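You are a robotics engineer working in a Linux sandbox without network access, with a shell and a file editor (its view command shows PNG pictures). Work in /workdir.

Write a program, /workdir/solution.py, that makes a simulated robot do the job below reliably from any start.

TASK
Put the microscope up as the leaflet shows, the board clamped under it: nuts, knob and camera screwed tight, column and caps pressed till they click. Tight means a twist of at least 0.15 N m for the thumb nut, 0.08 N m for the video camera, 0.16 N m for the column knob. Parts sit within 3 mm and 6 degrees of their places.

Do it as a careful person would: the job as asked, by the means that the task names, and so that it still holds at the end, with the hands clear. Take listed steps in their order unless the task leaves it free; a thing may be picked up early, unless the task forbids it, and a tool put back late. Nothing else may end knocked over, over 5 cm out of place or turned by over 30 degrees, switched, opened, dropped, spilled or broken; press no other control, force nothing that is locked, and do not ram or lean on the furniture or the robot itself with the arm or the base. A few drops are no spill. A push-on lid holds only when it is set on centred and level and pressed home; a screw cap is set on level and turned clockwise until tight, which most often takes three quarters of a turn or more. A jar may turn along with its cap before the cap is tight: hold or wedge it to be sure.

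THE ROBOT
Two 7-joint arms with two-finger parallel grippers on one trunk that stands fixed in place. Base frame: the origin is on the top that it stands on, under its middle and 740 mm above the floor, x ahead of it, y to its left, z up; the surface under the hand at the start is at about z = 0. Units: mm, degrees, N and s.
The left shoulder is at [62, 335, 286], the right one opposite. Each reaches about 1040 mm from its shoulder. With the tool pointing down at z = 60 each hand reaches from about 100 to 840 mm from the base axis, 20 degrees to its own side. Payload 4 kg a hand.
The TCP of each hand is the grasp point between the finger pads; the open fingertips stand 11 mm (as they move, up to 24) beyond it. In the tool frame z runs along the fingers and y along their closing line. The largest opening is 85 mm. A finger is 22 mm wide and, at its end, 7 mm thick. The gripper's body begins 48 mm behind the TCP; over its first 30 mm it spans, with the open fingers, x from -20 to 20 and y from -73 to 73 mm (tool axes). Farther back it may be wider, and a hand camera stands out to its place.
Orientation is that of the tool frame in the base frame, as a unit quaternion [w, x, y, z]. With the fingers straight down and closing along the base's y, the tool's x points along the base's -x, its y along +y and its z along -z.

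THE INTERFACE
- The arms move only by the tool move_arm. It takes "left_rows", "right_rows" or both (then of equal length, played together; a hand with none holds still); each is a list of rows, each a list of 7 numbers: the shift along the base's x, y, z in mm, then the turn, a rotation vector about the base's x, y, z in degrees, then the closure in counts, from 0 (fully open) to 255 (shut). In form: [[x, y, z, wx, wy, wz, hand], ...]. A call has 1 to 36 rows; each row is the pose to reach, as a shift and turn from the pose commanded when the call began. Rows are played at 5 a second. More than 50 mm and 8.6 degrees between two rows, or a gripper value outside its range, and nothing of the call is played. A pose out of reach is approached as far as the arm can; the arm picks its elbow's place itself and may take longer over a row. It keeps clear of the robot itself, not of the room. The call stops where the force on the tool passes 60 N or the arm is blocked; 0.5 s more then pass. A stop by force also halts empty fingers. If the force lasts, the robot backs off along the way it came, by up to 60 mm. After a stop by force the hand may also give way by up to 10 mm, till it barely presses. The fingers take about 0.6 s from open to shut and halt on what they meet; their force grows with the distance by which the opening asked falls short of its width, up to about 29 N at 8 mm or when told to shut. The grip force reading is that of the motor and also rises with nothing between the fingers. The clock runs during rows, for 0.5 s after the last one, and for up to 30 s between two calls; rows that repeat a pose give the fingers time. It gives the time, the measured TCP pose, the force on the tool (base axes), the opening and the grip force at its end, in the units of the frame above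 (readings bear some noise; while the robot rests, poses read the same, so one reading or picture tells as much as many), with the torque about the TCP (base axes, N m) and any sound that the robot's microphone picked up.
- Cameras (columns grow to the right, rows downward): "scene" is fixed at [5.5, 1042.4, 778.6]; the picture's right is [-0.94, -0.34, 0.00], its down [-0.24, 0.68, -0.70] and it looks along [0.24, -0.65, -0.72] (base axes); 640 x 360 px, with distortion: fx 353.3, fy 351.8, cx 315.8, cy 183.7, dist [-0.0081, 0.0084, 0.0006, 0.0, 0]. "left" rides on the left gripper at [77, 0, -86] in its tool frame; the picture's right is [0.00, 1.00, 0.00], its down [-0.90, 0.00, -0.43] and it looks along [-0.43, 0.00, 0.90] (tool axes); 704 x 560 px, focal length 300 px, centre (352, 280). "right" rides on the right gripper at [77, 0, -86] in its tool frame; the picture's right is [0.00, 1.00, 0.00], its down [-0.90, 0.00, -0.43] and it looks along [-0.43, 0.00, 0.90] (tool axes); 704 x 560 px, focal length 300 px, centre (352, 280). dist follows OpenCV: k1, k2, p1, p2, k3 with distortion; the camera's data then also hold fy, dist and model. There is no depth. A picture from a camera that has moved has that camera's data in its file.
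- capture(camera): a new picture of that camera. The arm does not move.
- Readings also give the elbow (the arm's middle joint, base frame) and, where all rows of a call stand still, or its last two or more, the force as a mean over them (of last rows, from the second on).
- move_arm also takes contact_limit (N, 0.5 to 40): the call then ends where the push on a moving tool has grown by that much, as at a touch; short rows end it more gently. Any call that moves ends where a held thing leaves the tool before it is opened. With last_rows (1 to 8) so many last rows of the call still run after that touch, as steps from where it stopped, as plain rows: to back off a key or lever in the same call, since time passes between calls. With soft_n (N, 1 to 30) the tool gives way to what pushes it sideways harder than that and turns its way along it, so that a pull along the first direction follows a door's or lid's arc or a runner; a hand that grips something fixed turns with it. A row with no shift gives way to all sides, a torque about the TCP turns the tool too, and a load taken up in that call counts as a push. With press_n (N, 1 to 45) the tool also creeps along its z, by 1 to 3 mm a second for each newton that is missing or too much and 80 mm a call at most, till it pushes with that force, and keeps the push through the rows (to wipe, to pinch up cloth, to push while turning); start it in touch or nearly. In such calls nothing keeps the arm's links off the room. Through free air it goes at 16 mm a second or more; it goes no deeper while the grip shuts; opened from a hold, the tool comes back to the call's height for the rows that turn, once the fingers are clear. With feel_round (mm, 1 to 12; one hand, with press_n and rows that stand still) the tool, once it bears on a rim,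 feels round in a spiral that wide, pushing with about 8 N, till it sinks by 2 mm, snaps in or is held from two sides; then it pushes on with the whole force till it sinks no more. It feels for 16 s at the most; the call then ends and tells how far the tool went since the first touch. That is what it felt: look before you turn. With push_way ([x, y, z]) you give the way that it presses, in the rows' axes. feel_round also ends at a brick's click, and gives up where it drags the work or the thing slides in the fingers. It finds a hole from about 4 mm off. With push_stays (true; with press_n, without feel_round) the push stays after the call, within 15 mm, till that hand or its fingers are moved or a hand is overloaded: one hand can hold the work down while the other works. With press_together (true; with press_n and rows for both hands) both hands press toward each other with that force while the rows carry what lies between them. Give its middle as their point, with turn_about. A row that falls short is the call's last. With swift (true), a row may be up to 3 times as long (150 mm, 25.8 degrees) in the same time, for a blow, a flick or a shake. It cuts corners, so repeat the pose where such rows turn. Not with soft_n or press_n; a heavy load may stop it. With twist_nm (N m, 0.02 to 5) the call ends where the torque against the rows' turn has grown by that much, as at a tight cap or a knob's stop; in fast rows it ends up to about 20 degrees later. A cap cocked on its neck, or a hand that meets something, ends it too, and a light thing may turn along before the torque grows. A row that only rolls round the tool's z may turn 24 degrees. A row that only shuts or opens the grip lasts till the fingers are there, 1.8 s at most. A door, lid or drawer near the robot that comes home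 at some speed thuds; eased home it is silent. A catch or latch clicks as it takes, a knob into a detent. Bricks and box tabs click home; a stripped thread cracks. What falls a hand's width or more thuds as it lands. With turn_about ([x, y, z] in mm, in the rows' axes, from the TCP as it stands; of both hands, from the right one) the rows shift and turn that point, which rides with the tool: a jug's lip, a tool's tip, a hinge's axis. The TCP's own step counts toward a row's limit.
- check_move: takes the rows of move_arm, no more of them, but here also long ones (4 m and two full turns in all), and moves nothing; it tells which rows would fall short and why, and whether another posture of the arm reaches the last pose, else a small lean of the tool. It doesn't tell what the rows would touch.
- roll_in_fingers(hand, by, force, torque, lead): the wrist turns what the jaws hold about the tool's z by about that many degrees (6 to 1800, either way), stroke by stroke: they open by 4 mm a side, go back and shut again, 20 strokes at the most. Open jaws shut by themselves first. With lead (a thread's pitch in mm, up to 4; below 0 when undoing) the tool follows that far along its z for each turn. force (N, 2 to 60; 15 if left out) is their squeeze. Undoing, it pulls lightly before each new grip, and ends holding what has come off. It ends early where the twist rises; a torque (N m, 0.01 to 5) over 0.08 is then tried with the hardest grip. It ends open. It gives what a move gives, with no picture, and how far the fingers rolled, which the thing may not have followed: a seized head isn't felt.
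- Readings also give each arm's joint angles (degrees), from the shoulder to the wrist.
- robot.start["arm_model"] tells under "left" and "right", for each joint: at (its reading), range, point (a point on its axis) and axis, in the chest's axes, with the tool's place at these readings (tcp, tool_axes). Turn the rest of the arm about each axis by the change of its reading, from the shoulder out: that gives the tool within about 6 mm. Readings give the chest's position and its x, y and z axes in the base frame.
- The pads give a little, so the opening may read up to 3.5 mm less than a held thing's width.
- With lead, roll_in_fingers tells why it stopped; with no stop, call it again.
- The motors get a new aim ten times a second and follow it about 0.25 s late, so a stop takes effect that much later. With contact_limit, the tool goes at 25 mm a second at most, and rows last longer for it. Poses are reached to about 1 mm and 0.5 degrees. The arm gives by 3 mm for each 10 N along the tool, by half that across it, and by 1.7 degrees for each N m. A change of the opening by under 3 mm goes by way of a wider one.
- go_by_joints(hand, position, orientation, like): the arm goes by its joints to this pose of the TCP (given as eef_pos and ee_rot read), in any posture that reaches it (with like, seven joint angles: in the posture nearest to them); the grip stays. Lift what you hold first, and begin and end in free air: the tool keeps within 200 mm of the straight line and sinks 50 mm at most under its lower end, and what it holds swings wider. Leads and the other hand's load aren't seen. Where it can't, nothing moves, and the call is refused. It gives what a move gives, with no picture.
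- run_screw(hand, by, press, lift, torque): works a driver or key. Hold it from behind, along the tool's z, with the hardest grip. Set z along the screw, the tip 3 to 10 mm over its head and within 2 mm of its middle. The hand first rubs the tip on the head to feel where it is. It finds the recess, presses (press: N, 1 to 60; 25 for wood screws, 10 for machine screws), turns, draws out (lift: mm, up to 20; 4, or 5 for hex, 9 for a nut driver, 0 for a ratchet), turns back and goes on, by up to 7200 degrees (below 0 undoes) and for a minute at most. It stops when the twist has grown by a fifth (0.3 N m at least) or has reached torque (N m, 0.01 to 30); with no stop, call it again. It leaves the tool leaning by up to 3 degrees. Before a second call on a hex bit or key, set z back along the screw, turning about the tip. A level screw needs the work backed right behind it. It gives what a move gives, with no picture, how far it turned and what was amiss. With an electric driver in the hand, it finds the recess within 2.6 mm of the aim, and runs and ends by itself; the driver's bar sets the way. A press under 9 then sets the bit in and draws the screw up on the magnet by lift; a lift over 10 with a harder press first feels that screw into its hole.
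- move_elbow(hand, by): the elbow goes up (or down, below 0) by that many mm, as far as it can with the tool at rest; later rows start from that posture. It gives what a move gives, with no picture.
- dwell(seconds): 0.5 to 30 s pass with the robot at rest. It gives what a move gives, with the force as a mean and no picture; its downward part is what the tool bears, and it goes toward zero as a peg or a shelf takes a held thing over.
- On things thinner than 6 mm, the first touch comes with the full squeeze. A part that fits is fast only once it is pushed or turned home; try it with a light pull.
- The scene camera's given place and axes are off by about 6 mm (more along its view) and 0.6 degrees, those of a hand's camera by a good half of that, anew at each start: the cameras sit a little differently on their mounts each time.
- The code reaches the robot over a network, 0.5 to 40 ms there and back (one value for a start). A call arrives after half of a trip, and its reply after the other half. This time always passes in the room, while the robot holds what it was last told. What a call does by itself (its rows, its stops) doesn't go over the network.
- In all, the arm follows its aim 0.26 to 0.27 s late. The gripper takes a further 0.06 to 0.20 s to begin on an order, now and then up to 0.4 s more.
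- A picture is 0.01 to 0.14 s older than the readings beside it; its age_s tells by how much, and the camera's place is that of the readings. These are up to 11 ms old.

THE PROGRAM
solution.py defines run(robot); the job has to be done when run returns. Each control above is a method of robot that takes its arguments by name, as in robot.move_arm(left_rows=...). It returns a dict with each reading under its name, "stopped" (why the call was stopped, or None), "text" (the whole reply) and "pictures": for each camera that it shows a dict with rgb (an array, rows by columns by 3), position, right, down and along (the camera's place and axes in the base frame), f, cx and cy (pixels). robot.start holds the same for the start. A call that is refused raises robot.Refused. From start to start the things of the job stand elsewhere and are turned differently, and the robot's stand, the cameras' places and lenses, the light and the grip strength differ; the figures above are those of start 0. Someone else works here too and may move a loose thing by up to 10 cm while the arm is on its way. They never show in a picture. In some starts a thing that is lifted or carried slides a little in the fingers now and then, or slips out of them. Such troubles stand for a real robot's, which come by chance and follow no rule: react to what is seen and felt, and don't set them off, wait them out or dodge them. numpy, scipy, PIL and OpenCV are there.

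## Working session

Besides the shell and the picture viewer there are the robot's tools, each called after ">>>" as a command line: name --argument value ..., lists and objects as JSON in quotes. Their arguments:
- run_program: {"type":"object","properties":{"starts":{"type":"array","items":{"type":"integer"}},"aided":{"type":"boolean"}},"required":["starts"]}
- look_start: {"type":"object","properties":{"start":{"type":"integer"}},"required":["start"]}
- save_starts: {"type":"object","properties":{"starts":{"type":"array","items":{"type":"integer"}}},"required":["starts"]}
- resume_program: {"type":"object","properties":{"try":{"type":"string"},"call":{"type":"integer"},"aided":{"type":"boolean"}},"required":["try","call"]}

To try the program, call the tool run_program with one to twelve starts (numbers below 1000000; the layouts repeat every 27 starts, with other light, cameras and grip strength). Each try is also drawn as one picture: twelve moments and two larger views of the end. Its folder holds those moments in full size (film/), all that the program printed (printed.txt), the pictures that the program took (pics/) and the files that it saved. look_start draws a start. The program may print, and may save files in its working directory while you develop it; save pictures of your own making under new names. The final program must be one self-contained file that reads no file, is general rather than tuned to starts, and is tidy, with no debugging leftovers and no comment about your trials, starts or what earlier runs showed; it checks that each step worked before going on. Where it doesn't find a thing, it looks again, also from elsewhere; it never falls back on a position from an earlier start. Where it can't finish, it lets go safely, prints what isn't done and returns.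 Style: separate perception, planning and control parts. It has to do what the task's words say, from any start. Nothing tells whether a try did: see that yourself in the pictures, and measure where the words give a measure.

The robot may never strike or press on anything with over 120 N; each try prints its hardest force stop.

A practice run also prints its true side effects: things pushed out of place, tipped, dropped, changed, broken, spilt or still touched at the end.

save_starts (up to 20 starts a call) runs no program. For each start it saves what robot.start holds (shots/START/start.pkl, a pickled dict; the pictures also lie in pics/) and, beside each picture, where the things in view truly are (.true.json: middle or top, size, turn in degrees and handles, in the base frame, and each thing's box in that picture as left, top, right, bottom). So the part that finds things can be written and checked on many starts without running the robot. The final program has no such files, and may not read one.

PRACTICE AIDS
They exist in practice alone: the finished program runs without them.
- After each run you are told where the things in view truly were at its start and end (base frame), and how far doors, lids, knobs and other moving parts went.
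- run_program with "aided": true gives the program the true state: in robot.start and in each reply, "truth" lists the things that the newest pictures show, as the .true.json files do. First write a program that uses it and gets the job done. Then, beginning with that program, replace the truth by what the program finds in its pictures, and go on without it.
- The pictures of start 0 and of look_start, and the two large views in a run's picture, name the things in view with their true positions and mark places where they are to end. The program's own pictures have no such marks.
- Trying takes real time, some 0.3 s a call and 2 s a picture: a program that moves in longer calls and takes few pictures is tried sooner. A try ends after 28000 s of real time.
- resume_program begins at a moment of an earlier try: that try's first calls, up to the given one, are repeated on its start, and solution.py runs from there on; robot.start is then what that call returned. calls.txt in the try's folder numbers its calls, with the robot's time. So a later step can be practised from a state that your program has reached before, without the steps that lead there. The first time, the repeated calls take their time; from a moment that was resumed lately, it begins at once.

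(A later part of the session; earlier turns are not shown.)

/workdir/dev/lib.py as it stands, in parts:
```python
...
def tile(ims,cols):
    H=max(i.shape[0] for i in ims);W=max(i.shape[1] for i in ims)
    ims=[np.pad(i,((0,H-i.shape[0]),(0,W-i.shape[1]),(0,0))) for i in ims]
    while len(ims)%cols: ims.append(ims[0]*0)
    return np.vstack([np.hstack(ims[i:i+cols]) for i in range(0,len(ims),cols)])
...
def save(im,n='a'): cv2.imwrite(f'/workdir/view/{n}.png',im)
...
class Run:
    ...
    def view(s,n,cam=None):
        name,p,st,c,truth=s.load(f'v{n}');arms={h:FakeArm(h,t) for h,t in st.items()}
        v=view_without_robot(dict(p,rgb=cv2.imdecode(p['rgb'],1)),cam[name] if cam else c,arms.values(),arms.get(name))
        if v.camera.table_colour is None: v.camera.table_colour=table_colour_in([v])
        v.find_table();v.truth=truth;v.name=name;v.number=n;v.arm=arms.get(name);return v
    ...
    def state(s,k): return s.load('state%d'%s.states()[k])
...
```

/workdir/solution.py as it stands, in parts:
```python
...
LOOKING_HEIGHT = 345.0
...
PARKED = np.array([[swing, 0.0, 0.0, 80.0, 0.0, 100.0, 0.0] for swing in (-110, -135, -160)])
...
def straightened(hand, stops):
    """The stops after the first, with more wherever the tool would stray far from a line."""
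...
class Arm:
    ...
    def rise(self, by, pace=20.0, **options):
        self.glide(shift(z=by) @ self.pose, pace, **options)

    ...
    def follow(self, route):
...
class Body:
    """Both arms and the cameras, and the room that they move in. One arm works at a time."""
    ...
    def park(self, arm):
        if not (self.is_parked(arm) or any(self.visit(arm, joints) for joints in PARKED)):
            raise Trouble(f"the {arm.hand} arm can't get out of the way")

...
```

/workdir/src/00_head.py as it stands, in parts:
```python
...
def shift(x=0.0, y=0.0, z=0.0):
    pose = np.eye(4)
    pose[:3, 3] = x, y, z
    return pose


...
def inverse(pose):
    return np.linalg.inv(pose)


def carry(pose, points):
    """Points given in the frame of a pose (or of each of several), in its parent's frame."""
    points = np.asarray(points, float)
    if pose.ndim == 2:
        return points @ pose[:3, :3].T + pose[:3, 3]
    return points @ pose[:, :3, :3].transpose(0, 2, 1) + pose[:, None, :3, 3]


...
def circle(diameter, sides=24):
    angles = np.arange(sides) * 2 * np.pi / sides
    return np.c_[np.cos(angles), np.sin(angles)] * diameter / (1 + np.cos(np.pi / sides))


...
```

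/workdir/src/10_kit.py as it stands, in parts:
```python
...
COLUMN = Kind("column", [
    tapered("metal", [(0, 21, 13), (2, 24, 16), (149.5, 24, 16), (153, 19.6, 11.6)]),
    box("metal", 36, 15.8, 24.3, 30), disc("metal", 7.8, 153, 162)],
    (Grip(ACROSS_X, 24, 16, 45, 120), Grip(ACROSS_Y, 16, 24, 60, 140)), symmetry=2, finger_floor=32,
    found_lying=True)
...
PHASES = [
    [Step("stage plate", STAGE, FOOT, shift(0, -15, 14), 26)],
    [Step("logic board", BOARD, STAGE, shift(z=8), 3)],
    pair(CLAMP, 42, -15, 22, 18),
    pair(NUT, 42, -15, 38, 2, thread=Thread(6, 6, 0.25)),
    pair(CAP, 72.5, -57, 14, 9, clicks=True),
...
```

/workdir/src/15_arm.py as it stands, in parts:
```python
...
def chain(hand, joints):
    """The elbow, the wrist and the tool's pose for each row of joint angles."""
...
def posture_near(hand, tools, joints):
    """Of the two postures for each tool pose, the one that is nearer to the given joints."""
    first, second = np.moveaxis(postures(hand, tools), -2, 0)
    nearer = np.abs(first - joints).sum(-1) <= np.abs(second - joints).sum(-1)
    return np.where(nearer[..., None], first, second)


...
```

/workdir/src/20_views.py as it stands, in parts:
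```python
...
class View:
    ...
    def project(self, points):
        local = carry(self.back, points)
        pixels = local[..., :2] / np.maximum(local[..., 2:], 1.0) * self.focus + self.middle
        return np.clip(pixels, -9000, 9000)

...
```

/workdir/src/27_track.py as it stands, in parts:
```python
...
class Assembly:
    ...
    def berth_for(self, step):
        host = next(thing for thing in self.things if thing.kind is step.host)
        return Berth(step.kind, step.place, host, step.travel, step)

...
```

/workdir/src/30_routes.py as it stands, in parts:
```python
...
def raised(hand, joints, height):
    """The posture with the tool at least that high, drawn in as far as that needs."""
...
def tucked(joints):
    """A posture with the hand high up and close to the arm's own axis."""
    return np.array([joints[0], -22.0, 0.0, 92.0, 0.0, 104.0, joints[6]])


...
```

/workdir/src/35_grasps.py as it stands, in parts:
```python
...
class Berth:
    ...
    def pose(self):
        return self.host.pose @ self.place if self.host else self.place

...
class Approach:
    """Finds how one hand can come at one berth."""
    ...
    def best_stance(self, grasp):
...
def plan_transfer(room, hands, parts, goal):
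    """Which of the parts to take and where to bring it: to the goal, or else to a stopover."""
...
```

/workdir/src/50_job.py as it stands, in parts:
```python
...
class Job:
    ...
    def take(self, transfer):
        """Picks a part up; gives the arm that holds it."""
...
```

```bash
cd /workdir && cat > lg <<'E'
#!/bin/bash
# lg run from to
awk -v a=$2 -v b=$3 '/^   #/{n=substr($1,2)+0} n>=a&&n<=b' /workdir/runs/$1*/log.txt | sed 's/  */ /g; s/\[ /[/g; s/ \]/]/g; s/\. / /g; s/\.\]/]/g; s/-0 /0 /g' | cut -c1-${4:-190}
E
chmod +x lg; ./lg 021_start7 188 232; echo; ./lg 021_start7 305 315; echo; ./lg 021_start7 462 474; echo; ./lg 021_start7 511 540
```

```text
 #188 354 r 15x[-0.4 0.5 -57.6 0 -0.4 0 134] conta=3.5 -> [338.3 67.7 31.3] F [0.3 0.1 -0.6] Tz -0.02 op 40.4 q3 -1 
 #189 355 r 1x[-0.3 -0.2 -0.5 -0.1 0.1 0 134] -> [337.1 67.8 31.1] F [-0.1 -0.3 0.4] Tz -0.02 op 40.4 q3 -1 
 #190 356 r 1x[0.4 -0.3 -0.3 -0.1 0.1 0 134] -> [337.8 67.6 30.2] F [0.1 -1.5 -0.1] Tz 0.01 op 40.4 q3 -1 
 #191 357 r 4x[0 -0.2 -3.6 0.2 0.1 0 134] conta=3.5 -> [338.9 66.7 26.5] F [-1.2 -0.1 -0.1] Tz 0.03 op 40.4 q3 -2 
 #192 358 r 1x[0 0 0 0 0 0 255] -> [338.8 66.7 26.4] F [-1.7 -0.3 -0.1] Tz 0.00 op 25.3 q3 -2 
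 #193 361 r 12x[0 0 45 0 0 0 255] conta=9.0 -> [337.2 66.3 71.5] F [0.2 0.4 -0.5] Tz -0.01 op 25.3 q3 -2 
 #194 363 r J -> [231.7 136.7 108.8] F [-0.2 0.1 0.2] Tz 0.00 op 25.3 q3 -1 
 held v44 thumb nut True marks 0.73 0.73 0.74 0.74 delta [-0.3 0.3 0.6 2.1 2.1 0]
 measure v44 foot True marks 0.79 0.07 delta [0.4 -0.2 0 0 0 -0.2]
 #196 364 r 2x[1.2 0.7 -22.9 -3 1 -0.1 255] -> [232.4 136.4 85.3] F [-0.2 0.3 -0.2] Tz 0.02 op 25.3 q3 -1 
 #197 365 r 4x[0.5 1 -14.4 0.3 -0.4 0 255] conta=3.5 -> [233 137.7 71.4] F [0.7 -0.3 -0.6] Tz 0.03 op 25.3 q3 -1 
 #198 368 r 10x[0 0 -11.5 0 0 0 255] conta=3.5 -> [232.9 137.7 63.2] F [0.4 -0.5 0.5] Tz -0.02 op 24.8 q3 -1 TOUCH 
 lowered thumb nut to -0.7 side [0 0.3]
 #199 372 r 17x[0.4 -2.1 0 0 0.1 -140 255] twist=0.25 press=4.0 -> [233.3 134.1 63] F [-1 -4.2 2.6] Tz 0.02 op 24.8 q3 32 
 #200 373 r 6x[0 0 0 0 0 0 255] press=1.0 -> [233.3 134.2 63] F [0.4 -3.6 1] Tz -0.01 op 24.8 q3 32 
 #201 375 r 7x[0 0 4 0 0 0 255] conta=4.5 -> [233.3 134.1 63] F [-0.9 -2.3 -1.8] Tz -0.03 op 24.8 q3 32 TOUCH 
 #202 376 r 1x[0 0.1 0 0 0 -0.3 255] -> [233.3 134.2 63] F [-0.7 -2.8 0] Tz 0.00 op 24.8 q3 32 
 #203 377 r 1x[0 0 0 0 0 0 134] -> [233.5 135.2 63.2] F [-0.7 0.3 -0.2] Tz 0.00 op 40.3 q3 33 
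 #204 379 r 9x[1.4 -2.7 69.9 0 0 0 134] -> [235 134.2 133.7] F [0.1 0.6 -1.1] Tz -0.02 op 40.3 q3 36 
 measure v45 foot True marks 0.69 delta [-1 0.1 0 0 0 -0.1]
 sits v45 thumb nut True marks 0.78 0.81 delta [0.4 -0.3 -0.2 -0.1 0.1 -0]
 #206 381 r 1x[0 0 0 0 0 0 0] -> [235 134 132.8] F [0.3 0 0.9] Tz 0.00 op 84.7 q3 36 
 #207 387 r J -> [231.7 135 134.6] F [-1.2 0.3 1.2] Tz 0.01 op 84.7 q3 -1 
 measure v46 foot True marks 0.73 delta [1 -0.3 0 0 0 0]
 #209 389 r 1x[0 0 0 0 0 0 134] -> [231.7 135 134.6] F [-0.2 0.6 -0.5] Tz 0.02 op 40.6 q3 -1 
 #210 389 r 1x[1.2 1.5 -8.1 -0.1 0 -0.1 134] -> [232.3 137.8 126.5] F [-0.2 0.4 0.4] Tz 0.00 op 40.6 q3 -1 
 #211 393 r 15x[0.6 -1.2 -58 0 0 -0.1 134] conta=3.5 -> [233.3 136.2 68.2] F [-1.2 0.3 0] Tz 0.01 op 40.6 q3 -1 
 #212 394 r 1x[-0.2 0.2 0.2 0 0 0.3 134] -> [233.2 136.1 68.2] F [-0.3 0.4 0.2] Tz 0.01 op 40.6 q3 -1 
 #213 395 r 4x[-0.3 0.5 -3.7 0 0 -0.1 134] conta=3.5 -> [233.2 136.5 65.4] F [-0.4 0.2 -0.5] Tz 0.01 op 40.6 q3 -1 
 #214 396 r 1x[0 0 0 0 0 0 255] -> [232.6 136.5 65.5] F [-1.7 1.1 0.2] Tz 0.00 op 24.7 q3 -1 
 #215 397 r 1x[0 0 0 0 0 0 255] -> [232.6 136.5 65.5] F [-3.2 0.9 0.5] Tz -0.01 op 24.7 q3 -1 
 #216 401 r 17x[0.5 0.3 -0.4 0 0.1 -140 255] twist=0.25 -> [232.7 135.3 65.1] F [-3.8 -3 2.1] Tz 0.00 op 24.7 q3 36 
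 #217 402 r 1x[0 0 0 0 0 0 134] -> [232.7 135.3 65.1] F [0 -0.2 0.1] Tz 0.02 op 40.7 q3 36 
 #218 406 r 17x[1.2 2.1 -1 0 -0.1 140.3 134] -> [234.1 138.9 63.2] F [0.2 1.1 0.3] Tz -0.02 op 40.7 q3 -1 
 #219 407 r 1x[-0.8 -1.5 0.6 0.1 0.1 -0.2 134] -> [234 137.7 64.2] F [-1.2 -0.3 1.3] Tz -0.02 op 40.7 q3 -1 
 #220 408 r 1x[-0.7 -0.7 -0.1 0.1 0.1 -0.1 134] -> [232.8 136.8 64.1] F [-0.1 0.1 0.7] Tz 0.02 op 40.7 q3 -2 
 #221 409 r 1x[0 0 0 0 0 0 255] -> [232.6 136.8 63.8] F [-0.9 -1.2 0.4] Tz 0.02 op 23.9 q3 -2 
 #222 413 r 17x[0.7 -0.2 -0.4 0 0.1 -140 255] twist=0.25 -> [232.8 134.9 63.4] F [-0.6 -5.3 0.9] Tz 0.05 op 23.9 q3 37 
 #223 414 r 1x[0 0 0 0 0 0 134] -> [232.8 135 63.5] F [0.1 0.4 -0.2] Tz 0.00 op 40.4 q3 37 
 #224 418 r 17x[1.2 2.7 0.2 0 -0.1 140.5 134] -> [236.3 139.5 64.2] F [0.6 0.3 0.2] Tz 0.02 op 40.4 q3 -1 
 #225 419 r 1x[-2.2 -1.9 -0.3 -0.2 -0.1 -0.3 134] -> [233.1 137 63.3] F [0.4 0.1 -1.1] Tz -0.01 op 40.4 q3 -1 
 #226 420 r 1x[0 0 0 0 0 0 255] -> [232.7 137.2 63.6] F [-0.9 0.8 1] Tz 0.01 op 25.1 q3 -1 
 #227 424 r 17x[0.8 -1 -0.4 0 0.1 -140 255] twist=0.25 -> [232.8 134.7 63.2] F [-1.5 -5 1.1] Tz 0.05 op 25.1 q3 36 
 #228 425 r 1x[0 0 0 0 0 0 134] -> [232.8 134.8 63.2] F [-0.6 -0.4 -0.1] Tz 0.02 op 40.8 q3 37 
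 #229 429 r 17x[1.3 3.1 0.1 0 -0.1 140.5 134] -> [234.6 139.6 63.4] F [0 -0.5 0] Tz 0.00 op 40.8 q3 -1 
 #230 430 r 1x[-1.1 -2 -0.1 0 0.1 -0.3 134] -> [233.4 137.9 63] F [-0.2 0.8 -0.2] Tz -0.03 op 40.8 q3 -1 
 #231 431 r 1x[-0.3 -0.9 0.2 0 0.1 -0.2 134] -> [233.3 136.8 63.1] F [0.6 0.5 0.2] Tz -0.01 op 40.8 q3 -2 
 #232 432 r 1x[0 0 0 0 0 0 255] -> [232.8 137.1 63.3] F [-1.1 0.1 1.9] Tz 0.00 op 25.0 q3 -2 

 #305 574 r 12x[-0.7 2.2 0.5 0 -0.1 100 134] -> [233.2 137.8 59] F [0.3 -0.2 -0.4] Tz -0.01 op 40.7 q3 -4 
 #306 575 r 1x[-0.2 -0.8 -0.2 0 0.3 -0.2 134] -> [233.1 137.9 59.1] F [1.5 0.3 -0.1] Tz 0.02 op 40.7 q3 -4 
 #307 576 r 1x[-0.1 -0.9 -0.2 -0.1 0 0.1 134] -> [232.4 136.8 59] F [-0.7 -0.4 0] Tz -0.01 op 40.7 q3 -4 
 #308 577 r 1x[0 0 0 0 0 0 255] -> [232.1 136.9 59.1] F [-1.4 0.6 0.6] Tz 0.01 op 24.6 q3 -4 
 #309 578 r 6x[0.5 0.5 -0.1 0 0 -46.7 255] twist=0.25 -> [232.3 136.9 59] F [-0.8 0.9 -0.2] Tz -0.19 op 24.1 q3 -1 TWIST 
 #310 579 r 1x[0 0 0 0 0 0 134] -> [232.3 136.9 59] F [-0.3 0 -0.8] Tz -0.02 op 40.2 q3 -1 
 #311 580 r 2x[-0.1 -0.1 -0.3 0 0 12.4 134] -> [231.9 136.7 59.1] F [0 -0.2 0.1] Tz -0.03 op 40.2 q3 -4 
 #312 581 r 1x[0.7 -0.1 -0.2 -0.1 -0.1 -0.2 134] -> [231.8 136.6 58.8] F [-0.6 0.4 -1.1] Tz 0.00 op 40.2 q3 -4 
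 #313 582 r 1x[0.7 0 -0.1 -0.1 -0.1 -0.1 134] -> [232.6 136.5 58.7] F [0.2 -0.4 -0.5] Tz -0.04 op 40.2 q3 -4 
 #314 583 r 1x[0 0 0 0 0 0 134] -> [232.6 136.5 58.7] F [-0.5 -0.2 -0.3] Tz 0.00 op 40.2 q3 -4 
 #315 585 r 9x[0.2 -0.2 70 0 0 0 134] -> [234.7 135.5 128.9] F [0 -0.3 0.4] Tz 0.00 op 40.2 q3 -5 
right thumb nut: done
== left thumb nut call 315 t 585 cpu 49
 PLAN left thumb nut right cost 2.0 w 24 z [0 0 -100] tip [0 0 2.5] from [463 265.1 7.1] 0s

 #463 848 r 2x[0.8 -1.5 -24.3 1.8 -1.9 -0.1 255] -> [273.9 166.8 68.5] F [0.3 -0.7 0.3] Tz -0.04 op 22.1 q3 0 
 #464 850 r 4x[0.3 0.1 -15.1 0 0 0.3 255] conta=3.5 -> [274.2 167.1 53.3] F [-0.3 -0.5 -1] Tz 0.02 op 22.1 q3 0 
 #465 852 r 10x[0 0 -10.9 0 0 0 255] conta=3.5 -> [275.4 167.3 49.5] F [0.5 -0.2 -0.2] Tz 0.00 op 22.1 q3 0 TOUCH 
 #466 853 r 6x[0.1 0 -7.1 0 0 0 255] conta=3.5 -> [275.2 166.9 49.1] F [-0.1 -1.2 0.8] Tz 0.01 op 22.1 q3 0 TOUCH 
 #467 855 r 6x[0 0 0 0 0 0 255] press=8.0 feel_=4 -> [274.4 167 41.4] F [-0.4 0.3 -1.3] Tz -0.04 op 22.1 q3 0 6 (right hand): it sank and bears again, or is held from two sides; the commande
 #468 857 r 6x[0 0 0 0 0 0 255] press=1.0 -> [274.3 166.9 41.4] F [-0.1 0.2 -0.7] Tz -0.02 op 22.1 q3 0 
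 #469 858 r 7x[0 0 -8 0 0 0 255] conta=3.5 -> [274.3 166.9 41.4] F [-0.5 0.4 -0.3] Tz -0.01 op 22.1 q3 0 TOUCH 
 #470 875 r 6x[0 0 0 0 0 0 255] press=8.0 feel_=4 -> [277.1 164.4 40.5] F [-7 7.2 7.5] Tz -0.04 op 22.1 q3 -1 
 #471 877 r 6x[0 0 0 0 0 0 255] press=1.0 -> [278.2 163.3 40.7] F [-4.9 8.3 0.1] Tz 0.01 op 22.1 q3 -1 pop
 lowered dimmer cap to 1.3 side [4 -3.6]
 #472 879 r 6x[0 0 0 0 0 0 255] press=1.0 -> [278.2 163.2 40.6] F [-5.6 7.7 1] Tz 0.00 op 22.1 q3 -1 
 #473 880 r 1x[0 0 0 0 0 0 142] -> [278 163.4 40.6] F [0.1 -0.9 -1.1] Tz -0.02 op 37.8 q3 -1 snap
 #474 883 r 9x[-1.6 -3.4 69.9 0 0 0 142] -> [281 155.1 109.5] F [-0.3 0.1 -0.4] Tz -0.01 op 37.8 q3 -1 
 measure v53 foot True marks 0.77 0.19 delta [-1.6 -2 0 0 0 -1.1]
 sits v53 dimmer cap True marks 0.89 0.88 delta [-0.7 -0.1 -0.2 0.2 -0.2 -0]
right dimmer cap: done
== left dimmer cap call 475 t 883 cpu 51
 PLAN left dimmer cap left cost 2.2 w 22 z [0 0 -100] tip [0 0 3.5] from [426.1 543.6 7.8] 0s

 #512 943 l 1x[0 0 0 0 0 0 0] -> [276.4 20.8 111.6] F [0.1 0.7 1] Tz 0.00 op 85.1 q3 -3 
 #513 944 l J -> [275.1 19.7 190.5] F [-0.7 -0.3 0] Tz 0.01 op 85.1 q3 -1 
 #514 948 l J -> [523.3 -53.6 242.2] F [-0.2 0 -0.1] Tz -0.01 op 85.1 q3 1 
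 #515 951 l J -> [583.1 166.6 220.2] F [0.5 -0.3 -0.4] Tz 0.00 op 85.1 q3 0 
 #516 953 l J -> [428.4 362.9 189.9] F [-0.2 -0.8 -0.1] Tz -0.01 op 85.1 q3 0 
 #517 955 l J -> [429.1 363.6 75.7] F [0.3 0.9 0.6] Tz 0.04 op 85.1 q3 0 
 again v57 column True marks 0.86 0.83 delta [0 2.6 0.3 1.3 -0.1 -0.5]
 #519 956 l 1x[0 0 0 0 0 0 135] -> [429.1 364.1 76] F [-0.4 -0.6 -0.4] Tz 0.02 op 39.7 q3 0 
 #520 957 l 1x[3.1 7.2 -5.1 -1 0.9 0.1 135] -> [432.1 371.7 71.1] F [0.3 -0.2 0.3] Tz 0.00 op 39.7 q3 0 
 #521 961 l 15x[8.3 38.2 -42.7 -0.3 0.1 0 135] conta=3.5 -> [441.1 409.4 27.6] F [0.3 -0.4 0.7] Tz -0.02 op 39.7 q3 4 
 #522 961 l 1x[-0.5 0.3 0.5 0.1 -0.1 -0.1 135] -> [441.1 409.3 28.8] F [-0.6 0.7 0] Tz -0.01 op 39.7 q3 4 
 #523 962 l 1x[-0.5 0.4 -0.3 0.1 -0.1 -0.1 135] -> [439.6 410.6 27.4] F [-0.4 -0.5 -0.1] Tz -0.01 op 39.7 q3 4 
 #524 963 l 1x[0.5 -0.5 0.7 -0.2 0 0 135] -> [440.1 409 29.5] F [0.1 0.1 0.5] Tz 0.01 op 39.7 q3 4 
 #525 964 l 1x[0.2 0.6 -0.7 0.1 -0.1 -0.1 135] -> [441.3 410 28.3] F [-0.6 0.5 0.3] Tz 0.04 op 39.7 q3 4 
 #526 964 l 1x[-0.6 -0.1 0.1 0.2 -0.1 0 135] -> [440.1 410 28.2] F [0.5 0 -0.3] Tz 0.00 op 39.7 q3 4 
 #527 966 l 4x[0.8 2.6 -2.7 -0.3 0 0 135] conta=3.5 -> [440.1 412.6 26.4] F [0.8 0.2 -0.5] Tz 0.00 op 39.7 q3 5 
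 #528 967 l 1x[0 0 0 0 0 0 255] -> [440.7 412.6 26.4] F [1.5 -0.5 0] Tz 0.02 op 24.1 q3 5 
 #529 970 l 12x[0 0 45 0 0 0 255] conta=9.0 -> [441.2 412.7 70.4] F [0.1 0.7 -1.6] Tz -0.02 op 24.1 q3 3 
 #530 973 l J -> [440.6 411.2 309.9] F [0.6 0.3 -2] Tz 0.02 op 24.1 q3 -3 
 #531 976 l J -> [647.6 270.4 496.5] F [-6 0.5 -4.4] Tz 0.22 op 24.1 q3 -5 
column: a move of the left arm was refused: it found no way there; nothing moved
Giving up: the left arm has no clear way.
Giving up: a move of the left arm was refused: it found no way there; nothing moved.
Not done: column, lower spacer, ring light, lens arm, upper spacer, screen bracket, column knob, zoom lens, video camera, right side lamp, left side lamp, screen.
END t 976 cpu 54
```

```bash
cd /workdir && cat src/30_routes.py src/15_arm.py
```

```text
# ======================================================================================
# Planning
# ======================================================================================

ROOMY = 25.0                # more room than this is no better
LOOKING_HEIGHT = 345.0
ABOVE_ALL = 295.0           # nothing on the table is taller
NO_LOAD = np.zeros((0, 4))
PARKED = np.array([[swing, 0.0, 0.0, 80.0, 0.0, 100.0, 0.0] for swing in (-110, -135, -160)])


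@dataclass
class Room:
    """What is known of the robot's surroundings."""
    table: Table
    things: list
    clutter: np.ndarray = field(default_factory=lambda: np.zeros((0, 3)))
    surveyed: bool = False

    def besides(self, *things):
        return [thing for thing in self.things if thing not in things]

    def points(self, without=()):
        return np.concatenate([self.clutter] + [thing.points for thing in self.besides(*without)])


class Obstacles:
    """What one arm has to keep clear of.

    The pads are taken to stay above the floor, so that nothing lower is in their way."""

    def __init__(self, room, hand, other_joints=PARKED[0], without=(), floor=0.0):
        self.hand, self.table = hand, room.table
        self.level = 0.0 if room.surveyed else ABOVE_ALL
        self.other = whole_arm_balls(OTHER[hand], other_joints)
        points = room.points(without)
        self.all, self.above_floor = cKDTree(points), cKDTree(points[points[:, 2] > floor - 0.2])

    def room_for_balls(self, middles, radii, tree):
        """The least room round the balls of each row."""
        room = np.minimum(self.table.from_walls(middles) - radii, ROOMY)
        for group in (radii <= 12, radii > 12):
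            if group.any():
                nearest = tree.query(middles[:, group], distance_upper_bound=radii[group].max() + ROOMY)[0]
                room[:, group] = np.minimum(room[:, group], nearest - radii[group])
        return room.min(1)

    def room_for_hand(self, tools, opening, load=NO_LOAD):
        """The room round the hand. That round the pads counts more, as their place is surer."""
        balls = np.vstack([hand_balls(round(opening)), load])
        middles, radii = carry(tools, balls[:, :3]), balls[:, 3]
        pad = radii < PAD_THICKNESS * 0.7
        return np.min([3 * self.room_for_balls(middles[:, pad], radii[pad], self.above_floor) - 1.5,
                       self.room_for_balls(middles[:, ~pad], radii[~pad], self.all),
                       (middles[:, ~pad, 2] - radii[~pad]).min(1) - self.level], 0)

    def room_for_arm(self, joints, opening, load=NO_LOAD, tools=None):
        tools = chain(self.hand, joints)[2] if tools is None else tools
        links = link_middles(self.hand, joints)[:, 3:]
        bulk = np.concatenate([links, carry(tools, [(0, 0, 0), (50, 0, -100), (30, 0, -200), (0, 0, -300)])], 1)
        to_other = length(bulk[:, :, None] - self.other[:, :3]) - self.other[:, 3] - 65
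        return np.min([self.room_for_hand(tools, opening, load), to_other.min((1, 2)),
                       self.room_for_balls(links, np.full(links.shape[1], ARM_RADIUS), self.all)], 0)


def raised(hand, joints, height):
    """The posture with the tool at least that high, drawn in as far as that needs."""
    _, wrist, tool = chain(hand, joints)
    rise = max(0.0, height - tool[2, 3])
    way = wrist + rise * Z - SHOULDER[hand]
    reach = min(length(way[:2]), np.sqrt(max(720.0 ** 2 - way[2] ** 2, 1.0)))
    pull = unit(way[:2]) * reach - way[:2] if rise else (0, 0)
    return posture_near(hand, shift(*pull, rise) @ tool, joints) if rise else joints


def tucked(joints):
    """A posture with the hand high up and close to the arm's own axis."""
    return np.array([joints[0], -22.0, 0.0, 92.0, 0.0, 104.0, joints[6]])


def plan_route(obstacles, start, end, opening, load=NO_LOAD):
    """Postures by which the arm gets from one to another, as low as is safe; None if it can't."""
    hand, best_room, best = obstacles.hand, 0.0, None
    detours = [[]] + [[raised(hand, start, height), raised(hand, end, height)]
                      for height in (130, 190, 250, 310, 370, 430)]
    detours += [[up, tucked(up), tucked(down), down] for up, down in detours[2::2]]
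    for detour in detours:
        stops = [start, *detour, end]
        if detour and slack(np.array(detour)).min() < min(0.0, slack(start).min()):
            continue
        joints = np.concatenate([between(a, b, 3.0) for a, b in zip(stops, stops[1:])])
        tools = chain(hand, joints)[2]
        room = obstacles.room_for_arm(joints, opening, load)
        room = np.minimum(room, tools[:, 2, 3] - 25 - obstacles.level)
        wanted = np.min([np.full(len(room), 18.0)]
                        + [room[k] - 1.5 + 0.1 * length(tools[:, :3, 3] - tools[k, :3, 3])
                           for k in (0, -1)], 0)
        if (room >= wanted).all():
            return straightened(hand, stops)
        least = room[room < wanted].min()
        if least > best_room:
            best_room, best = least, stops
    return straightened(hand, best) if best_room > 2 else None


def straightened(hand, stops):
    """The stops after the first, with more wherever the tool would stray far from a line."""
    route = []
    for start, end in zip(stops, stops[1:]):
        if np.abs(end - start).max() > 0.05:
            track = chain(hand, np.linspace(start, end, 9))[2][:, :3, 3]
            strays = (length(track - np.linspace(track[0], track[-1], 9)).max() > 100
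                      or track[:, 2].min() < track[[0, -1], 2].min() - 30)
            route += straightened(hand, [start, (start + end) / 2, end]) if strays else [end]
    return route


def survey_postures(hand, offset):
    """Postures on two rings round an arm, from which its camera sees all within its reach."""
    stops = [(265, 0, swing) for swing in np.arange(-90, 91, 45) + 45 * offset]
    stops += [(535, 12, swing) for swing in np.arange(100, -81, -20) + 20 * offset]
    tools = np.array([shift(*SHOULDER[hand][:2]) @ spin(SIDE[hand] * swing)
                      @ shift(reach, 0, LOOKING_HEIGHT) @ spin(180 - tilt, 1) @ spin(180)
                      for reach, tilt, swing in stops])
    return posture_near(hand, tools, PARKED[0])


# ======================================================================================
# The robot's build
# ======================================================================================

HANDS = ("left", "right")
SIDE = {"left": 1.0, "right": -1.0}
OTHER = {"left": "right", "right": "left"}
SHOULDER = {hand: np.array([60.0, 330.0 * SIDE[hand], 285.9]) for hand in HANDS}
UPPER_ARM, FOREARM, WRIST_TO_TCP, ARM_RADIUS = 420.8, 314.4, 309.5, 56.0
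JOINT_LOW = np.array([-175.0, -126.0, -175.0, 2.0, -175.0, -117.0, -175.0])
JOINT_HIGH = np.array([175.0, 126.0, 175.0, 145.0, 175.0, 117.0, 175.0])
WIDE_OPEN = 85.2
PAD_WIDTH, PAD_LENGTH, PAD_THICKNESS = 22.0, 38.0, 7.5
DOWN = np.diag([-1.0, 1.0, -1.0, 1.0])


def fingertip(opening):
    """How far the fingertips stand beyond the TCP; they swing forward as they close."""
    return np.sqrt(57.15 ** 2 - (opening / 2 - 4.8) ** 2) - 32.6


def chain(hand, joints):
    """The elbow, the wrist and the tool's pose for each row of joint angles."""
    q, side = np.asarray(joints, float).T, SIDE[hand]
    elbow = (shift(*SHOULDER[hand]) @ spin(-side * q[0]) @ spin(q[1], 1)
             @ shift(0, 11.6 * side, UPPER_ARM))
    wrist = elbow @ spin(side * q[2]) @ spin(q[3], 1) @ shift(0, -12.9 * side, FOREARM)
    tool = wrist @ spin(side * q[4]) @ spin(q[5], 1) @ spin(side * q[6] + 180)
    return elbow[..., :3, 3], wrist[..., :3, 3], tool @ shift(z=WRIST_TO_TCP)


def postures(hand, tools):
    """The two sets of joint angles, elbow up, that reach each tool pose; limits aren't heeded."""
    side = SIDE[hand]
    wrist = tools[..., :3, 3] - tools[..., :3, 2] * WRIST_TO_TCP - SHOULDER[hand]
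    cosine = (length(wrist) ** 2 - UPPER_ARM ** 2 - FOREARM ** 2) / (2 * UPPER_ARM * FOREARM)
    bend = np.arccos(np.clip(cosine, -1.0, 1.0))
    lean = (np.arctan2(length(wrist[..., :2]), wrist[..., 2])
            - np.arctan2(FOREARM * np.sin(bend), UPPER_ARM + FOREARM * np.cos(bend)))
    swing, lean, bend = heading(wrist), np.degrees(lean), np.degrees(bend)
    rest = spin(-lean - bend, 1) @ spin(-swing) @ tools @ spin(180)
    answers = []
    for flip in (1, -1):
        twist = heading(flip * rest[..., :2, 2])
        pitch = flip * np.degrees(np.arccos(np.clip(rest[..., 2, 2], -1.0, 1.0)))
        roll = heading(flip * rest[..., 2, :2] * (-1, 1))
        answers.append(np.stack([-side * swing, lean, 0 * lean, bend, side * twist, pitch,
                                 side * roll], -1))
    return np.stack(answers, -2)


def posture_near(hand, tools, joints):
    """Of the two postures for each tool pose, the one that is nearer to the given joints."""
    first, second = np.moveaxis(postures(hand, tools), -2, 0)
    nearer = np.abs(first - joints).sum(-1) <= np.abs(second - joints).sum(-1)
    return np.where(nearer[..., None], first, second)


def slack(joints):
    """How far each joint is from its nearer limit."""
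    return np.minimum(joints - JOINT_LOW, JOINT_HIGH - joints)


def finger_link(start, end, width, thickness):
    """A bar between two points in the tool's y-z plane."""
    way = np.subtract(end, start)
    outline = rectangle(width, thickness)
    pose = shift(0, *start) @ spin(heading(way) - 90, 0)
    return Solid("dark", [(-thickness / 2, outline), (length(way) + thickness / 2, outline)], pose)


@lru_cache(maxsize=128)
def gripper_solids(opening):
    tip, solids = fingertip(opening), [box("dark", 40, 56, -100, -51)]
    crank = 0.6 - np.arcsin((opening / 2 - 4.8) / 57.15)
    joints = np.array([(12.7, -76.5), (opening / 2 + 8, tip - 44), (opening / 2 + 10, tip - 30),
                       (opening / 2 + 26, tip - 51), (30.6, -82.5),
                       (30.6 + 31.7 * np.cos(crank), -82.5 + 31.7 * np.sin(crank))])
    for side in (1, -1):
        root, inner, pad, outer, drive, knuckle = joints * (side, 1)
        solids += [box("dark", PAD_WIDTH, PAD_THICKNESS, tip - PAD_LENGTH, tip,
                       y=side * (opening + PAD_THICKNESS) / 2),
                   finger_link(outer, pad, 15, 13), finger_link(root, inner, 39, 13),
                   finger_link(knuckle, outer, 27, 14), finger_link(drive, knuckle, 27, 14)]
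    return solids


def balls_in(solid):
    """Balls (a middle and a radius in each row) that fill a solid."""
    radius = solid.half.min()
    axes = [np.linspace(radius - half, half - radius, int(np.ceil(half / radius - 0.1)))
            for half in solid.half]
    middles = carry(solid.middle, lattice(*axes))
    return np.c_[middles, np.full(len(middles), radius + 1.0)]


@lru_cache(maxsize=128)
def hand_balls(opening):
    """The gripper, its camera and the wrist as balls in the tool frame."""
    body = [(0, 0, z, 48) for z in range(-150, -320, -32)] + [(0, 0, -116, 43), (0, 0, -310, 60)]
    camera = [(82, 0, -97, 31), (52, 0, -118, 22), (55, 22, -165, 31), (55, -22, -165, 31)]
    return np.vstack([balls_in(solid) for solid in gripper_solids(opening)] + [body, camera])


def link_middles(hand, joints):
    """Points along the upper arm and the forearm, from the shoulder on, for each row of joints."""
    elbow, wrist, _ = chain(hand, joints)
    return np.concatenate([np.linspace(SHOULDER[hand], elbow, 8, axis=-2),
                           np.linspace(elbow, wrist, 7, axis=-2)[..., 1:-1, :]], -2)


def link_balls(hand, joints):
    middles = link_middles(hand, joints)
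    return np.c_[middles, np.full(len(middles), ARM_RADIUS)]


def whole_arm_balls(hand, joints):
    """An arm from its shoulder to its open fingers as balls."""
    balls = hand_balls(round(WIDE_OPEN))
    return np.vstack([link_balls(hand, joints),
                      np.c_[carry(chain(hand, joints)[2], balls[:, :3]), balls[:, 3]]])
```

```bash
cd /workdir && ls runs/021_start7/film | tail -4; tail -5 runs/021_start7/calls.txt | cut -c1-400; cat > /tmp/a.py <<'E'
exec(open('/workdir/dev/lib.py').read())
R=Run('021_start7');room,A,done,ls,cams,cl=R.state(-1)
print(room.table.axes.T,room.table.low,room.table.high)
st=PHASES[5][0];g=A.berth_for(st)
tr=plan_transfer(room,{'left':0,'right':.5},[t for t in room.things if t.kind is COLUMN],g)
print(tr.take.joints);s=Approach(room,tr.hand,g,tr.part).best_stance(tr.grasp);print(s.joints)
E
python /tmp/a.py
```

```text
08_600s.png
09_784s.png
10_875s.png
11_977s.png
527 965.7 s move_arm
528 966.8 s move_arm
529 969.8 s move_arm
530 973.1 s go_by_joints
531 976.2 s go_by_joints
[[ 1.   -0.01  0.  ]
 [ 0.01  1.    0.  ]] [  -80.45 -1222.31] [703.55 712.76]
[  20.96   49.3     0.    123.68 -105.34  -45.6     8.78]
[ 35.2   42.     0.   112.52 -25.54  67.24 -15.26]
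```

View /workdir/runs/021_start7/film.png

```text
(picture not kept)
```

```bash
cd /workdir && cat >> /tmp/a.py <<'E'
tool=shift(z=45)@tr.part.pose@tr.take.likeness@tr.grasp.tool;q=posture_near('left',tool,tr.take.joints)
up=raised('left',q,310);m=(up+tucked(up))/2;print(up,m);T=chain('left',m)[2];print(T)
P=carry(T@inverse(tr.grasp.tool),[(0,0,0),(0,0,162)]);print(P,carry(T,(82,0,-97)))
ims=[]
for n in (1,2,3):
    v=R.view(n,cams);im=v.rgb[:,:,::-1].copy()
    for x in (750,):
      for y in range(-400,700,100):
        for z in range(0,700,100):
            p=v.project(np.array([x,y,z]))
            if carry(v.back,(x,y,z))[2]>30: cv2.circle(im,(int(p[0]),int(p[1])),2,(0,0,255),-1)
    ims.append(im)
    print(v.name)
save(cv2.resize(tile(ims,2),None,fx=.8,fy=.8))
E
python /tmp/a.py
```

```text
[[ 1.   -0.01  0.  ]
 [ 0.01  1.    0.  ]] [  -80.45 -1222.31] [703.55 712.76]
[  20.96   49.3     0.    123.68 -105.34  -45.6     8.78]
[ 35.2   42.     0.   112.52 -25.54  67.24 -15.26]
[  21.17   12.32    0.    109.32 -134.03  -73.3    60.54] [ 21.17  -4.84   0.   100.66 -67.02  15.35  60.54]
[[  0.25  -0.55   0.8  564.72]
 [  0.01  -0.82  -0.57  52.28]
 [  0.97   0.15  -0.2  611.23]
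 [  0.     0.     0.     1.  ]]
[[632.32  12.36 641.09]
 [512.52  76.82 553.12]] [507.84 108.15 710.11]
scene
right
left
```

View /workdir/view/a.png

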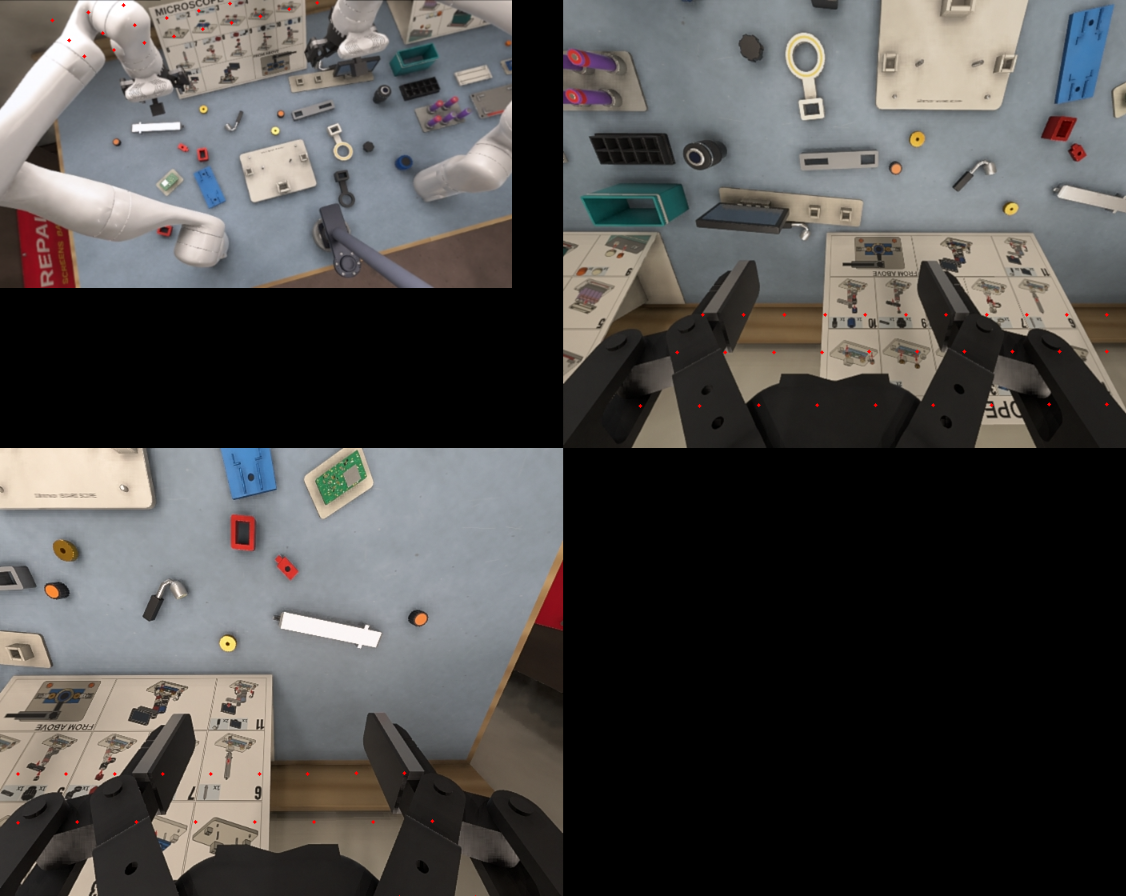

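```bash
cd /workdir && { cat src/[0-9]*.py; cat <<'E'

def run(robot):
    b=Body(robot)
    for arm in b.arms.values(): arm.rise(max(0.0, LOOKING_HEIGHT - arm.pose[2, 3]))
    b.park(b.arms['right']);arm=b.arms['left']
    arm.follow(straightened('left',[arm.joints,tucked(PARKED[0]*0)]))
    for sw in (0,60):
        arm.follow(straightened('left',[arm.joints,np.array([sw,-60,0,120,0,30,0.])]))
        robot.capture(camera='left')
E
} > solution.py
```

```text
(no output)
```

>>> run_program --starts '[7,1]'

```text
start 7: the program crashed; ended at 23 s after 8 calls; force stops 0; side effects: none; picture: runs/022_start7/film.png
truly, at the start (base frame, mm): microscope foot middle [217.0, 94.0, 20.0], turned 90.0 degrees; stage plate middle [220.0, 302.0, 6.0], turned 11.0 degrees; logic board middle [265.0, 413.0, 15.0], turned -60.0 degrees; board clamp middle [357.0, 351.0, 5.0], turned 46.0 degrees; column spacer middle [319.0, 299.0, 12.0], turned 175.0 degrees; column spacer middle [131.0, 452.0, 12.0], turned -117.0 degrees; ring light middle [250.0, -111.0, 12.0], turned -84.0 degrees; lens arm middle [111.0, -80.0, 15.0], turned -94.0 degrees; zoom lens middle [358.0, -274.0, 38.0], turned -115.0 degrees; screen bracket middle [372.0, -64.0, 10.0], turned -87.0 degrees; small screen middle [458.0, -220.0, 55.0], turned -95.0 degrees; side lamp middle [403.0, 183.0, 9.0], turned -125.0 degrees; side lamp middle [512.0, -159.0, 8.0], turned -179.0 degrees; thumb nut middle [337.0, 67.0, 7.0], turned 46.0 degrees; dimmer cap middle [426.0, 544.0, 8.0], turned -76.0 degrees; thumb nut middle [462.0, 264.0, 7.0], turned 73.0 degrees
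truly, at the end (base frame, mm): microscope foot middle [217.0, 94.0, 20.0], turned 90.0 degrees; stage plate middle [220.0, 302.0, 6.0], turned 11.0 degrees; logic board middle [265.0, 413.0, 15.0], turned -60.0 degrees; board clamp middle [357.0, 351.0, 5.0], turned 46.0 degrees; column spacer middle [319.0, 299.0, 12.0], turned 175.0 degrees; ring light middle [250.0, -111.0, 12.0], turned -84.0 degrees; lens arm middle [111.0, -80.0, 15.0], turned -94.0 degrees; zoom lens middle [358.0, -274.0, 38.0], turned -115.0 degrees; screen bracket middle [372.0, -64.0, 10.0], turned -87.0 degrees; small screen middle [458.0, -220.0, 55.0], turned -95.0 degrees; side lamp middle [403.0, 183.0, 9.0], turned -125.0 degrees; side lamp middle [512.0, -159.0, 8.0], turned -179.0 degrees; thumb nut middle [337.0, 67.0, 7.0], turned 46.0 degrees; dimmer cap middle [426.0, 544.0, 8.0], turned -76.0 degrees; thumb nut middle [462.0, 264.0, 7.0], turned 73.0 degrees; dimmer cap middle [386.0, 36.0, 8.0], turned 143.0 degrees
Traceback (most recent call last):
  File "solution.py", line 2284, in run
    arm.follow(straightened('left',[arm.joints,np.array([sw,-60,0,120,0,30,0.])]))
    ~~~~~~~~~~^^^^^^^^^^^^^^^^^^^^^^^^^^^^^^^^^^^^^^^^^^^^^^^^^^^^^^^^^^^^^^^^^^^^
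  File "solution.py", line 1820, in follow
    self.call(self.robot.go_by_joints, hand=self.hand, like=joints.tolist(),
    ~~~~~~~~~^^^^^^^^^^^^^^^^^^^^^^^^^^^^^^^^^^^^^^^^^^^^^^^^^^^^^^^^^^^^^^^
  File "solution.py", line 1781, in call
    raise Trouble(f"a move of the {self.hand} arm was refused: {refusal}") from None
<run_path>.Trouble: a move of the left arm was refused: it found no way there; nothing moved

start 1: the program crashed; ended at 22 s after 9 calls; force stops 0; side effects: none; picture: runs/022_start1/film.png
truly, at the start (base frame, mm): microscope foot middle [300.0, 671.0, 20.0], turned 180.0 degrees; stage plate middle [250.0, 920.0, 6.0], turned -90.0 degrees; logic board middle [194.0, 1051.0, 15.0], turned -98.0 degrees; board clamp middle [310.0, 1147.0, 5.0], turned 37.0 degrees; column spacer middle [142.0, 690.0, 12.0], turned 73.0 degrees; board clamp middle [87.0, 926.0, 5.0], turned -6.0 degrees; column spacer middle [324.0, 1019.0, 12.0], turned 168.0 degrees; ring light middle [65.0, 549.0, 12.0], turned -44.0 degrees; lens arm middle [612.0, 439.0, 15.0], turned 114.0 degrees; zoom lens middle [250.0, 398.0, 38.0], turned 156.0 degrees; screen bracket middle [371.0, 462.0, 10.0], turned -58.0 degrees; small screen middle [477.0, 390.0, 55.0], turned -90.0 degrees; side lamp middle [335.0, 320.0, 8.0], turned -169.0 degrees; side lamp middle [454.0, 709.0, 8.0], turned 123.0 degrees; thumb nut middle [358.0, 1154.0, 7.0], turned -167.0 degrees; dimmer cap middle [404.0, 778.0, 8.0], turned -46.0 degrees
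truly, at the end (base frame, mm): microscope foot middle [300.0, 671.0, 20.0], turned 180.0 degrees; stage plate middle [250.0, 920.0, 6.0], turned -90.0 degrees; logic board middle [194.0, 1051.0, 15.0], turned -98.0 degrees; board clamp middle [310.0, 1147.0, 5.0], turned 37.0 degrees; column spacer middle [142.0, 690.0, 12.0], turned 73.0 degrees; board clamp middle [87.0, 926.0, 5.0], turned -6.0 degrees; column spacer middle [324.0, 1019.0, 12.0], turned 168.0 degrees; ring light middle [65.0, 549.0, 12.0], turned -44.0 degrees; lens arm middle [612.0, 439.0, 15.0], turned 114.0 degrees; zoom lens middle [250.0, 398.0, 38.0], turned 156.0 degrees; screen bracket middle [371.0, 462.0, 10.0], turned -58.0 degrees; small screen middle [477.0, 390.0, 55.0], turned -90.0 degrees; side lamp middle [335.0, 320.0, 8.0], turned -169.0 degrees; side lamp middle [454.0, 709.0, 8.0], turned 123.0 degrees; thumb nut middle [358.0, 1154.0, 7.0], turned -167.0 degrees; dimmer cap middle [404.0, 778.0, 8.0], turned -46.0 degrees
Traceback (most recent call last):
  File "solution.py", line 2284, in run
    arm.follow(straightened('left',[arm.joints,np.array([sw,-60,0,120,0,30,0.])]))
    ~~~~~~~~~~^^^^^^^^^^^^^^^^^^^^^^^^^^^^^^^^^^^^^^^^^^^^^^^^^^^^^^^^^^^^^^^^^^^^
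  File "solution.py", line 1820, in follow
    self.call(self.robot.go_by_joints, hand=self.hand, like=joints.tolist(),
    ~~~~~~~~~^^^^^^^^^^^^^^^^^^^^^^^^^^^^^^^^^^^^^^^^^^^^^^^^^^^^^^^^^^^^^^^
  File "solution.py", line 1781, in call
    raise Trouble(f"a move of the {self.hand} arm was refused: {refusal}") from None
<run_path>.Trouble: a move of the left arm was refused: it found no way there; nothing moved
```

```bash
cd /workdir && sed -i 's/\[sw,-60,0,120,0,30,0.\]/[sw,-22,0,92,0,55,0.]/; s/for sw in (0,60)/for sw in (55,)/' solution.py
```

```text
(no output)
```

>>> run_program --starts '[7,1]'

```text
start 7: the program ran to its end; ended at 26 s after 9 calls; force stops 0; side effects: none; picture: runs/023_start7/film.png
truly, at the start (base frame, mm): microscope foot middle [217.0, 94.0, 20.0], turned 90.0 degrees; stage plate middle [220.0, 302.0, 6.0], turned 11.0 degrees; logic board middle [265.0, 413.0, 15.0], turned -60.0 degrees; board clamp middle [357.0, 351.0, 5.0], turned 46.0 degrees; column spacer middle [319.0, 299.0, 12.0], turned 175.0 degrees; column spacer middle [131.0, 452.0, 12.0], turned -117.0 degrees; ring light middle [250.0, -111.0, 12.0], turned -84.0 degrees; lens arm middle [111.0, -80.0, 15.0], turned -94.0 degrees; zoom lens middle [358.0, -274.0, 38.0], turned -115.0 degrees; screen bracket middle [372.0, -64.0, 10.0], turned -87.0 degrees; small screen middle [458.0, -220.0, 55.0], turned -95.0 degrees; side lamp middle [403.0, 183.0, 9.0], turned -125.0 degrees; side lamp middle [512.0, -159.0, 8.0], turned -179.0 degrees; thumb nut middle [337.0, 67.0, 7.0], turned 46.0 degrees; dimmer cap middle [426.0, 544.0, 8.0], turned -76.0 degrees; thumb nut middle [462.0, 264.0, 7.0], turned 73.0 degrees
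truly, at the end (base frame, mm): microscope foot middle [217.0, 94.0, 20.0], turned 90.0 degrees; stage plate middle [220.0, 302.0, 6.0], turned 11.0 degrees; column spacer middle [319.0, 299.0, 12.0], turned 175.0 degrees; ring light middle [250.0, -111.0, 12.0], turned -84.0 degrees; lens arm middle [111.0, -80.0, 15.0], turned -94.0 degrees; zoom lens middle [358.0, -274.0, 38.0], turned -115.0 degrees; screen bracket middle [372.0, -64.0, 10.0], turned -87.0 degrees; small screen middle [458.0, -220.0, 55.0], turned -95.0 degrees; side lamp middle [403.0, 183.0, 9.0], turned -125.0 degrees; side lamp middle [512.0, -159.0, 8.0], turned -179.0 degrees; thumb nut middle [337.0, 67.0, 7.0], turned 46.0 degrees; dimmer cap middle [426.0, 544.0, 8.0], turned -76.0 degrees; thumb nut middle [462.0, 264.0, 7.0], turned 73.0 degrees; dimmer cap middle [386.0, 36.0, 8.0], turned 143.0 degrees; column middle [440.0, 412.0, 8.0], turned -12.0 degrees; video camera middle [140.0, -272.0, 20.0], turned 0.0 degrees

start 1: the program ran to its end; ended at 25 s after 10 calls; force stops 0; side effects: none; picture: runs/023_start1/film.png
truly, at the start (base frame, mm): microscope foot middle [300.0, 671.0, 20.0], turned 180.0 degrees; stage plate middle [250.0, 920.0, 6.0], turned -90.0 degrees; logic board middle [194.0, 1051.0, 15.0], turned -98.0 degrees; board clamp middle [310.0, 1147.0, 5.0], turned 37.0 degrees; column spacer middle [142.0, 690.0, 12.0], turned 73.0 degrees; board clamp middle [87.0, 926.0, 5.0], turned -6.0 degrees; column spacer middle [324.0, 1019.0, 12.0], turned 168.0 degrees; ring light middle [65.0, 549.0, 12.0], turned -44.0 degrees; lens arm middle [612.0, 439.0, 15.0], turned 114.0 degrees; zoom lens middle [250.0, 398.0, 38.0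], turned 156.0 degrees; screen bracket middle [371.0, 462.0, 10.0], turned -58.0 degrees; small screen middle [477.0, 390.0, 55.0], turned -90.0 degrees; side lamp middle [335.0, 320.0, 8.0], turned -169.0 degrees; side lamp middle [454.0, 709.0, 8.0], turned 123.0 degrees; thumb nut middle [358.0, 1154.0, 7.0], turned -167.0 degrees; dimmer cap middle [404.0, 778.0, 8.0], turned -46.0 degrees
truly, at the end (base frame, mm): microscope foot middle [300.0, 671.0, 20.0], turned 180.0 degrees; stage plate middle [250.0, 920.0, 6.0], turned -90.0 degrees; logic board middle [194.0, 1051.0, 15.0], turned -98.0 degrees; board clamp middle [310.0, 1147.0, 5.0], turned 37.0 degrees; column spacer middle [142.0, 690.0, 12.0], turned 73.0 degrees; board clamp middle [87.0, 926.0, 5.0], turned -6.0 degrees; column spacer middle [324.0, 1019.0, 12.0], turned 168.0 degrees; ring light middle [65.0, 549.0, 12.0], turned -44.0 degrees; lens arm middle [612.0, 439.0, 15.0], turned 114.0 degrees; zoom lens middle [250.0, 398.0, 38.0], turned 156.0 degrees; screen bracket middle [371.0, 462.0, 10.0], turned -58.0 degrees; small screen middle [477.0, 390.0, 55.0], turned -90.0 degrees; side lamp middle [335.0, 320.0, 8.0], turned -169.0 degrees; side lamp middle [454.0, 709.0, 8.0], turned 123.0 degrees; thumb nut middle [358.0, 1154.0, 7.0], turned -167.0 degrees; dimmer cap middle [404.0, 778.0, 8.0], turned -46.0 degrees
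```

```bash
cd /workdir && ls runs/023_start7/pics runs/023_start1/pics; python - <<'E'
import cv2,glob,numpy as np
cv2.imwrite('view/a.png',np.hstack([cv2.imread(sorted(glob.glob(f'runs/023_start{s}/pics/*left.png'))[-1])[::-1,::-1] for s in (7,1)]))
E
```

```text
runs/023_start1/pics:
000_left.json
000_left.png
000_right.json
000_right.png
000_scene.json
000_scene.png
013_left.json
013_left.png

runs/023_start7/pics:
000_left.json
000_left.png
000_right.json
000_right.png
000_scene.json
000_scene.png
012_left.json
012_left.png
```

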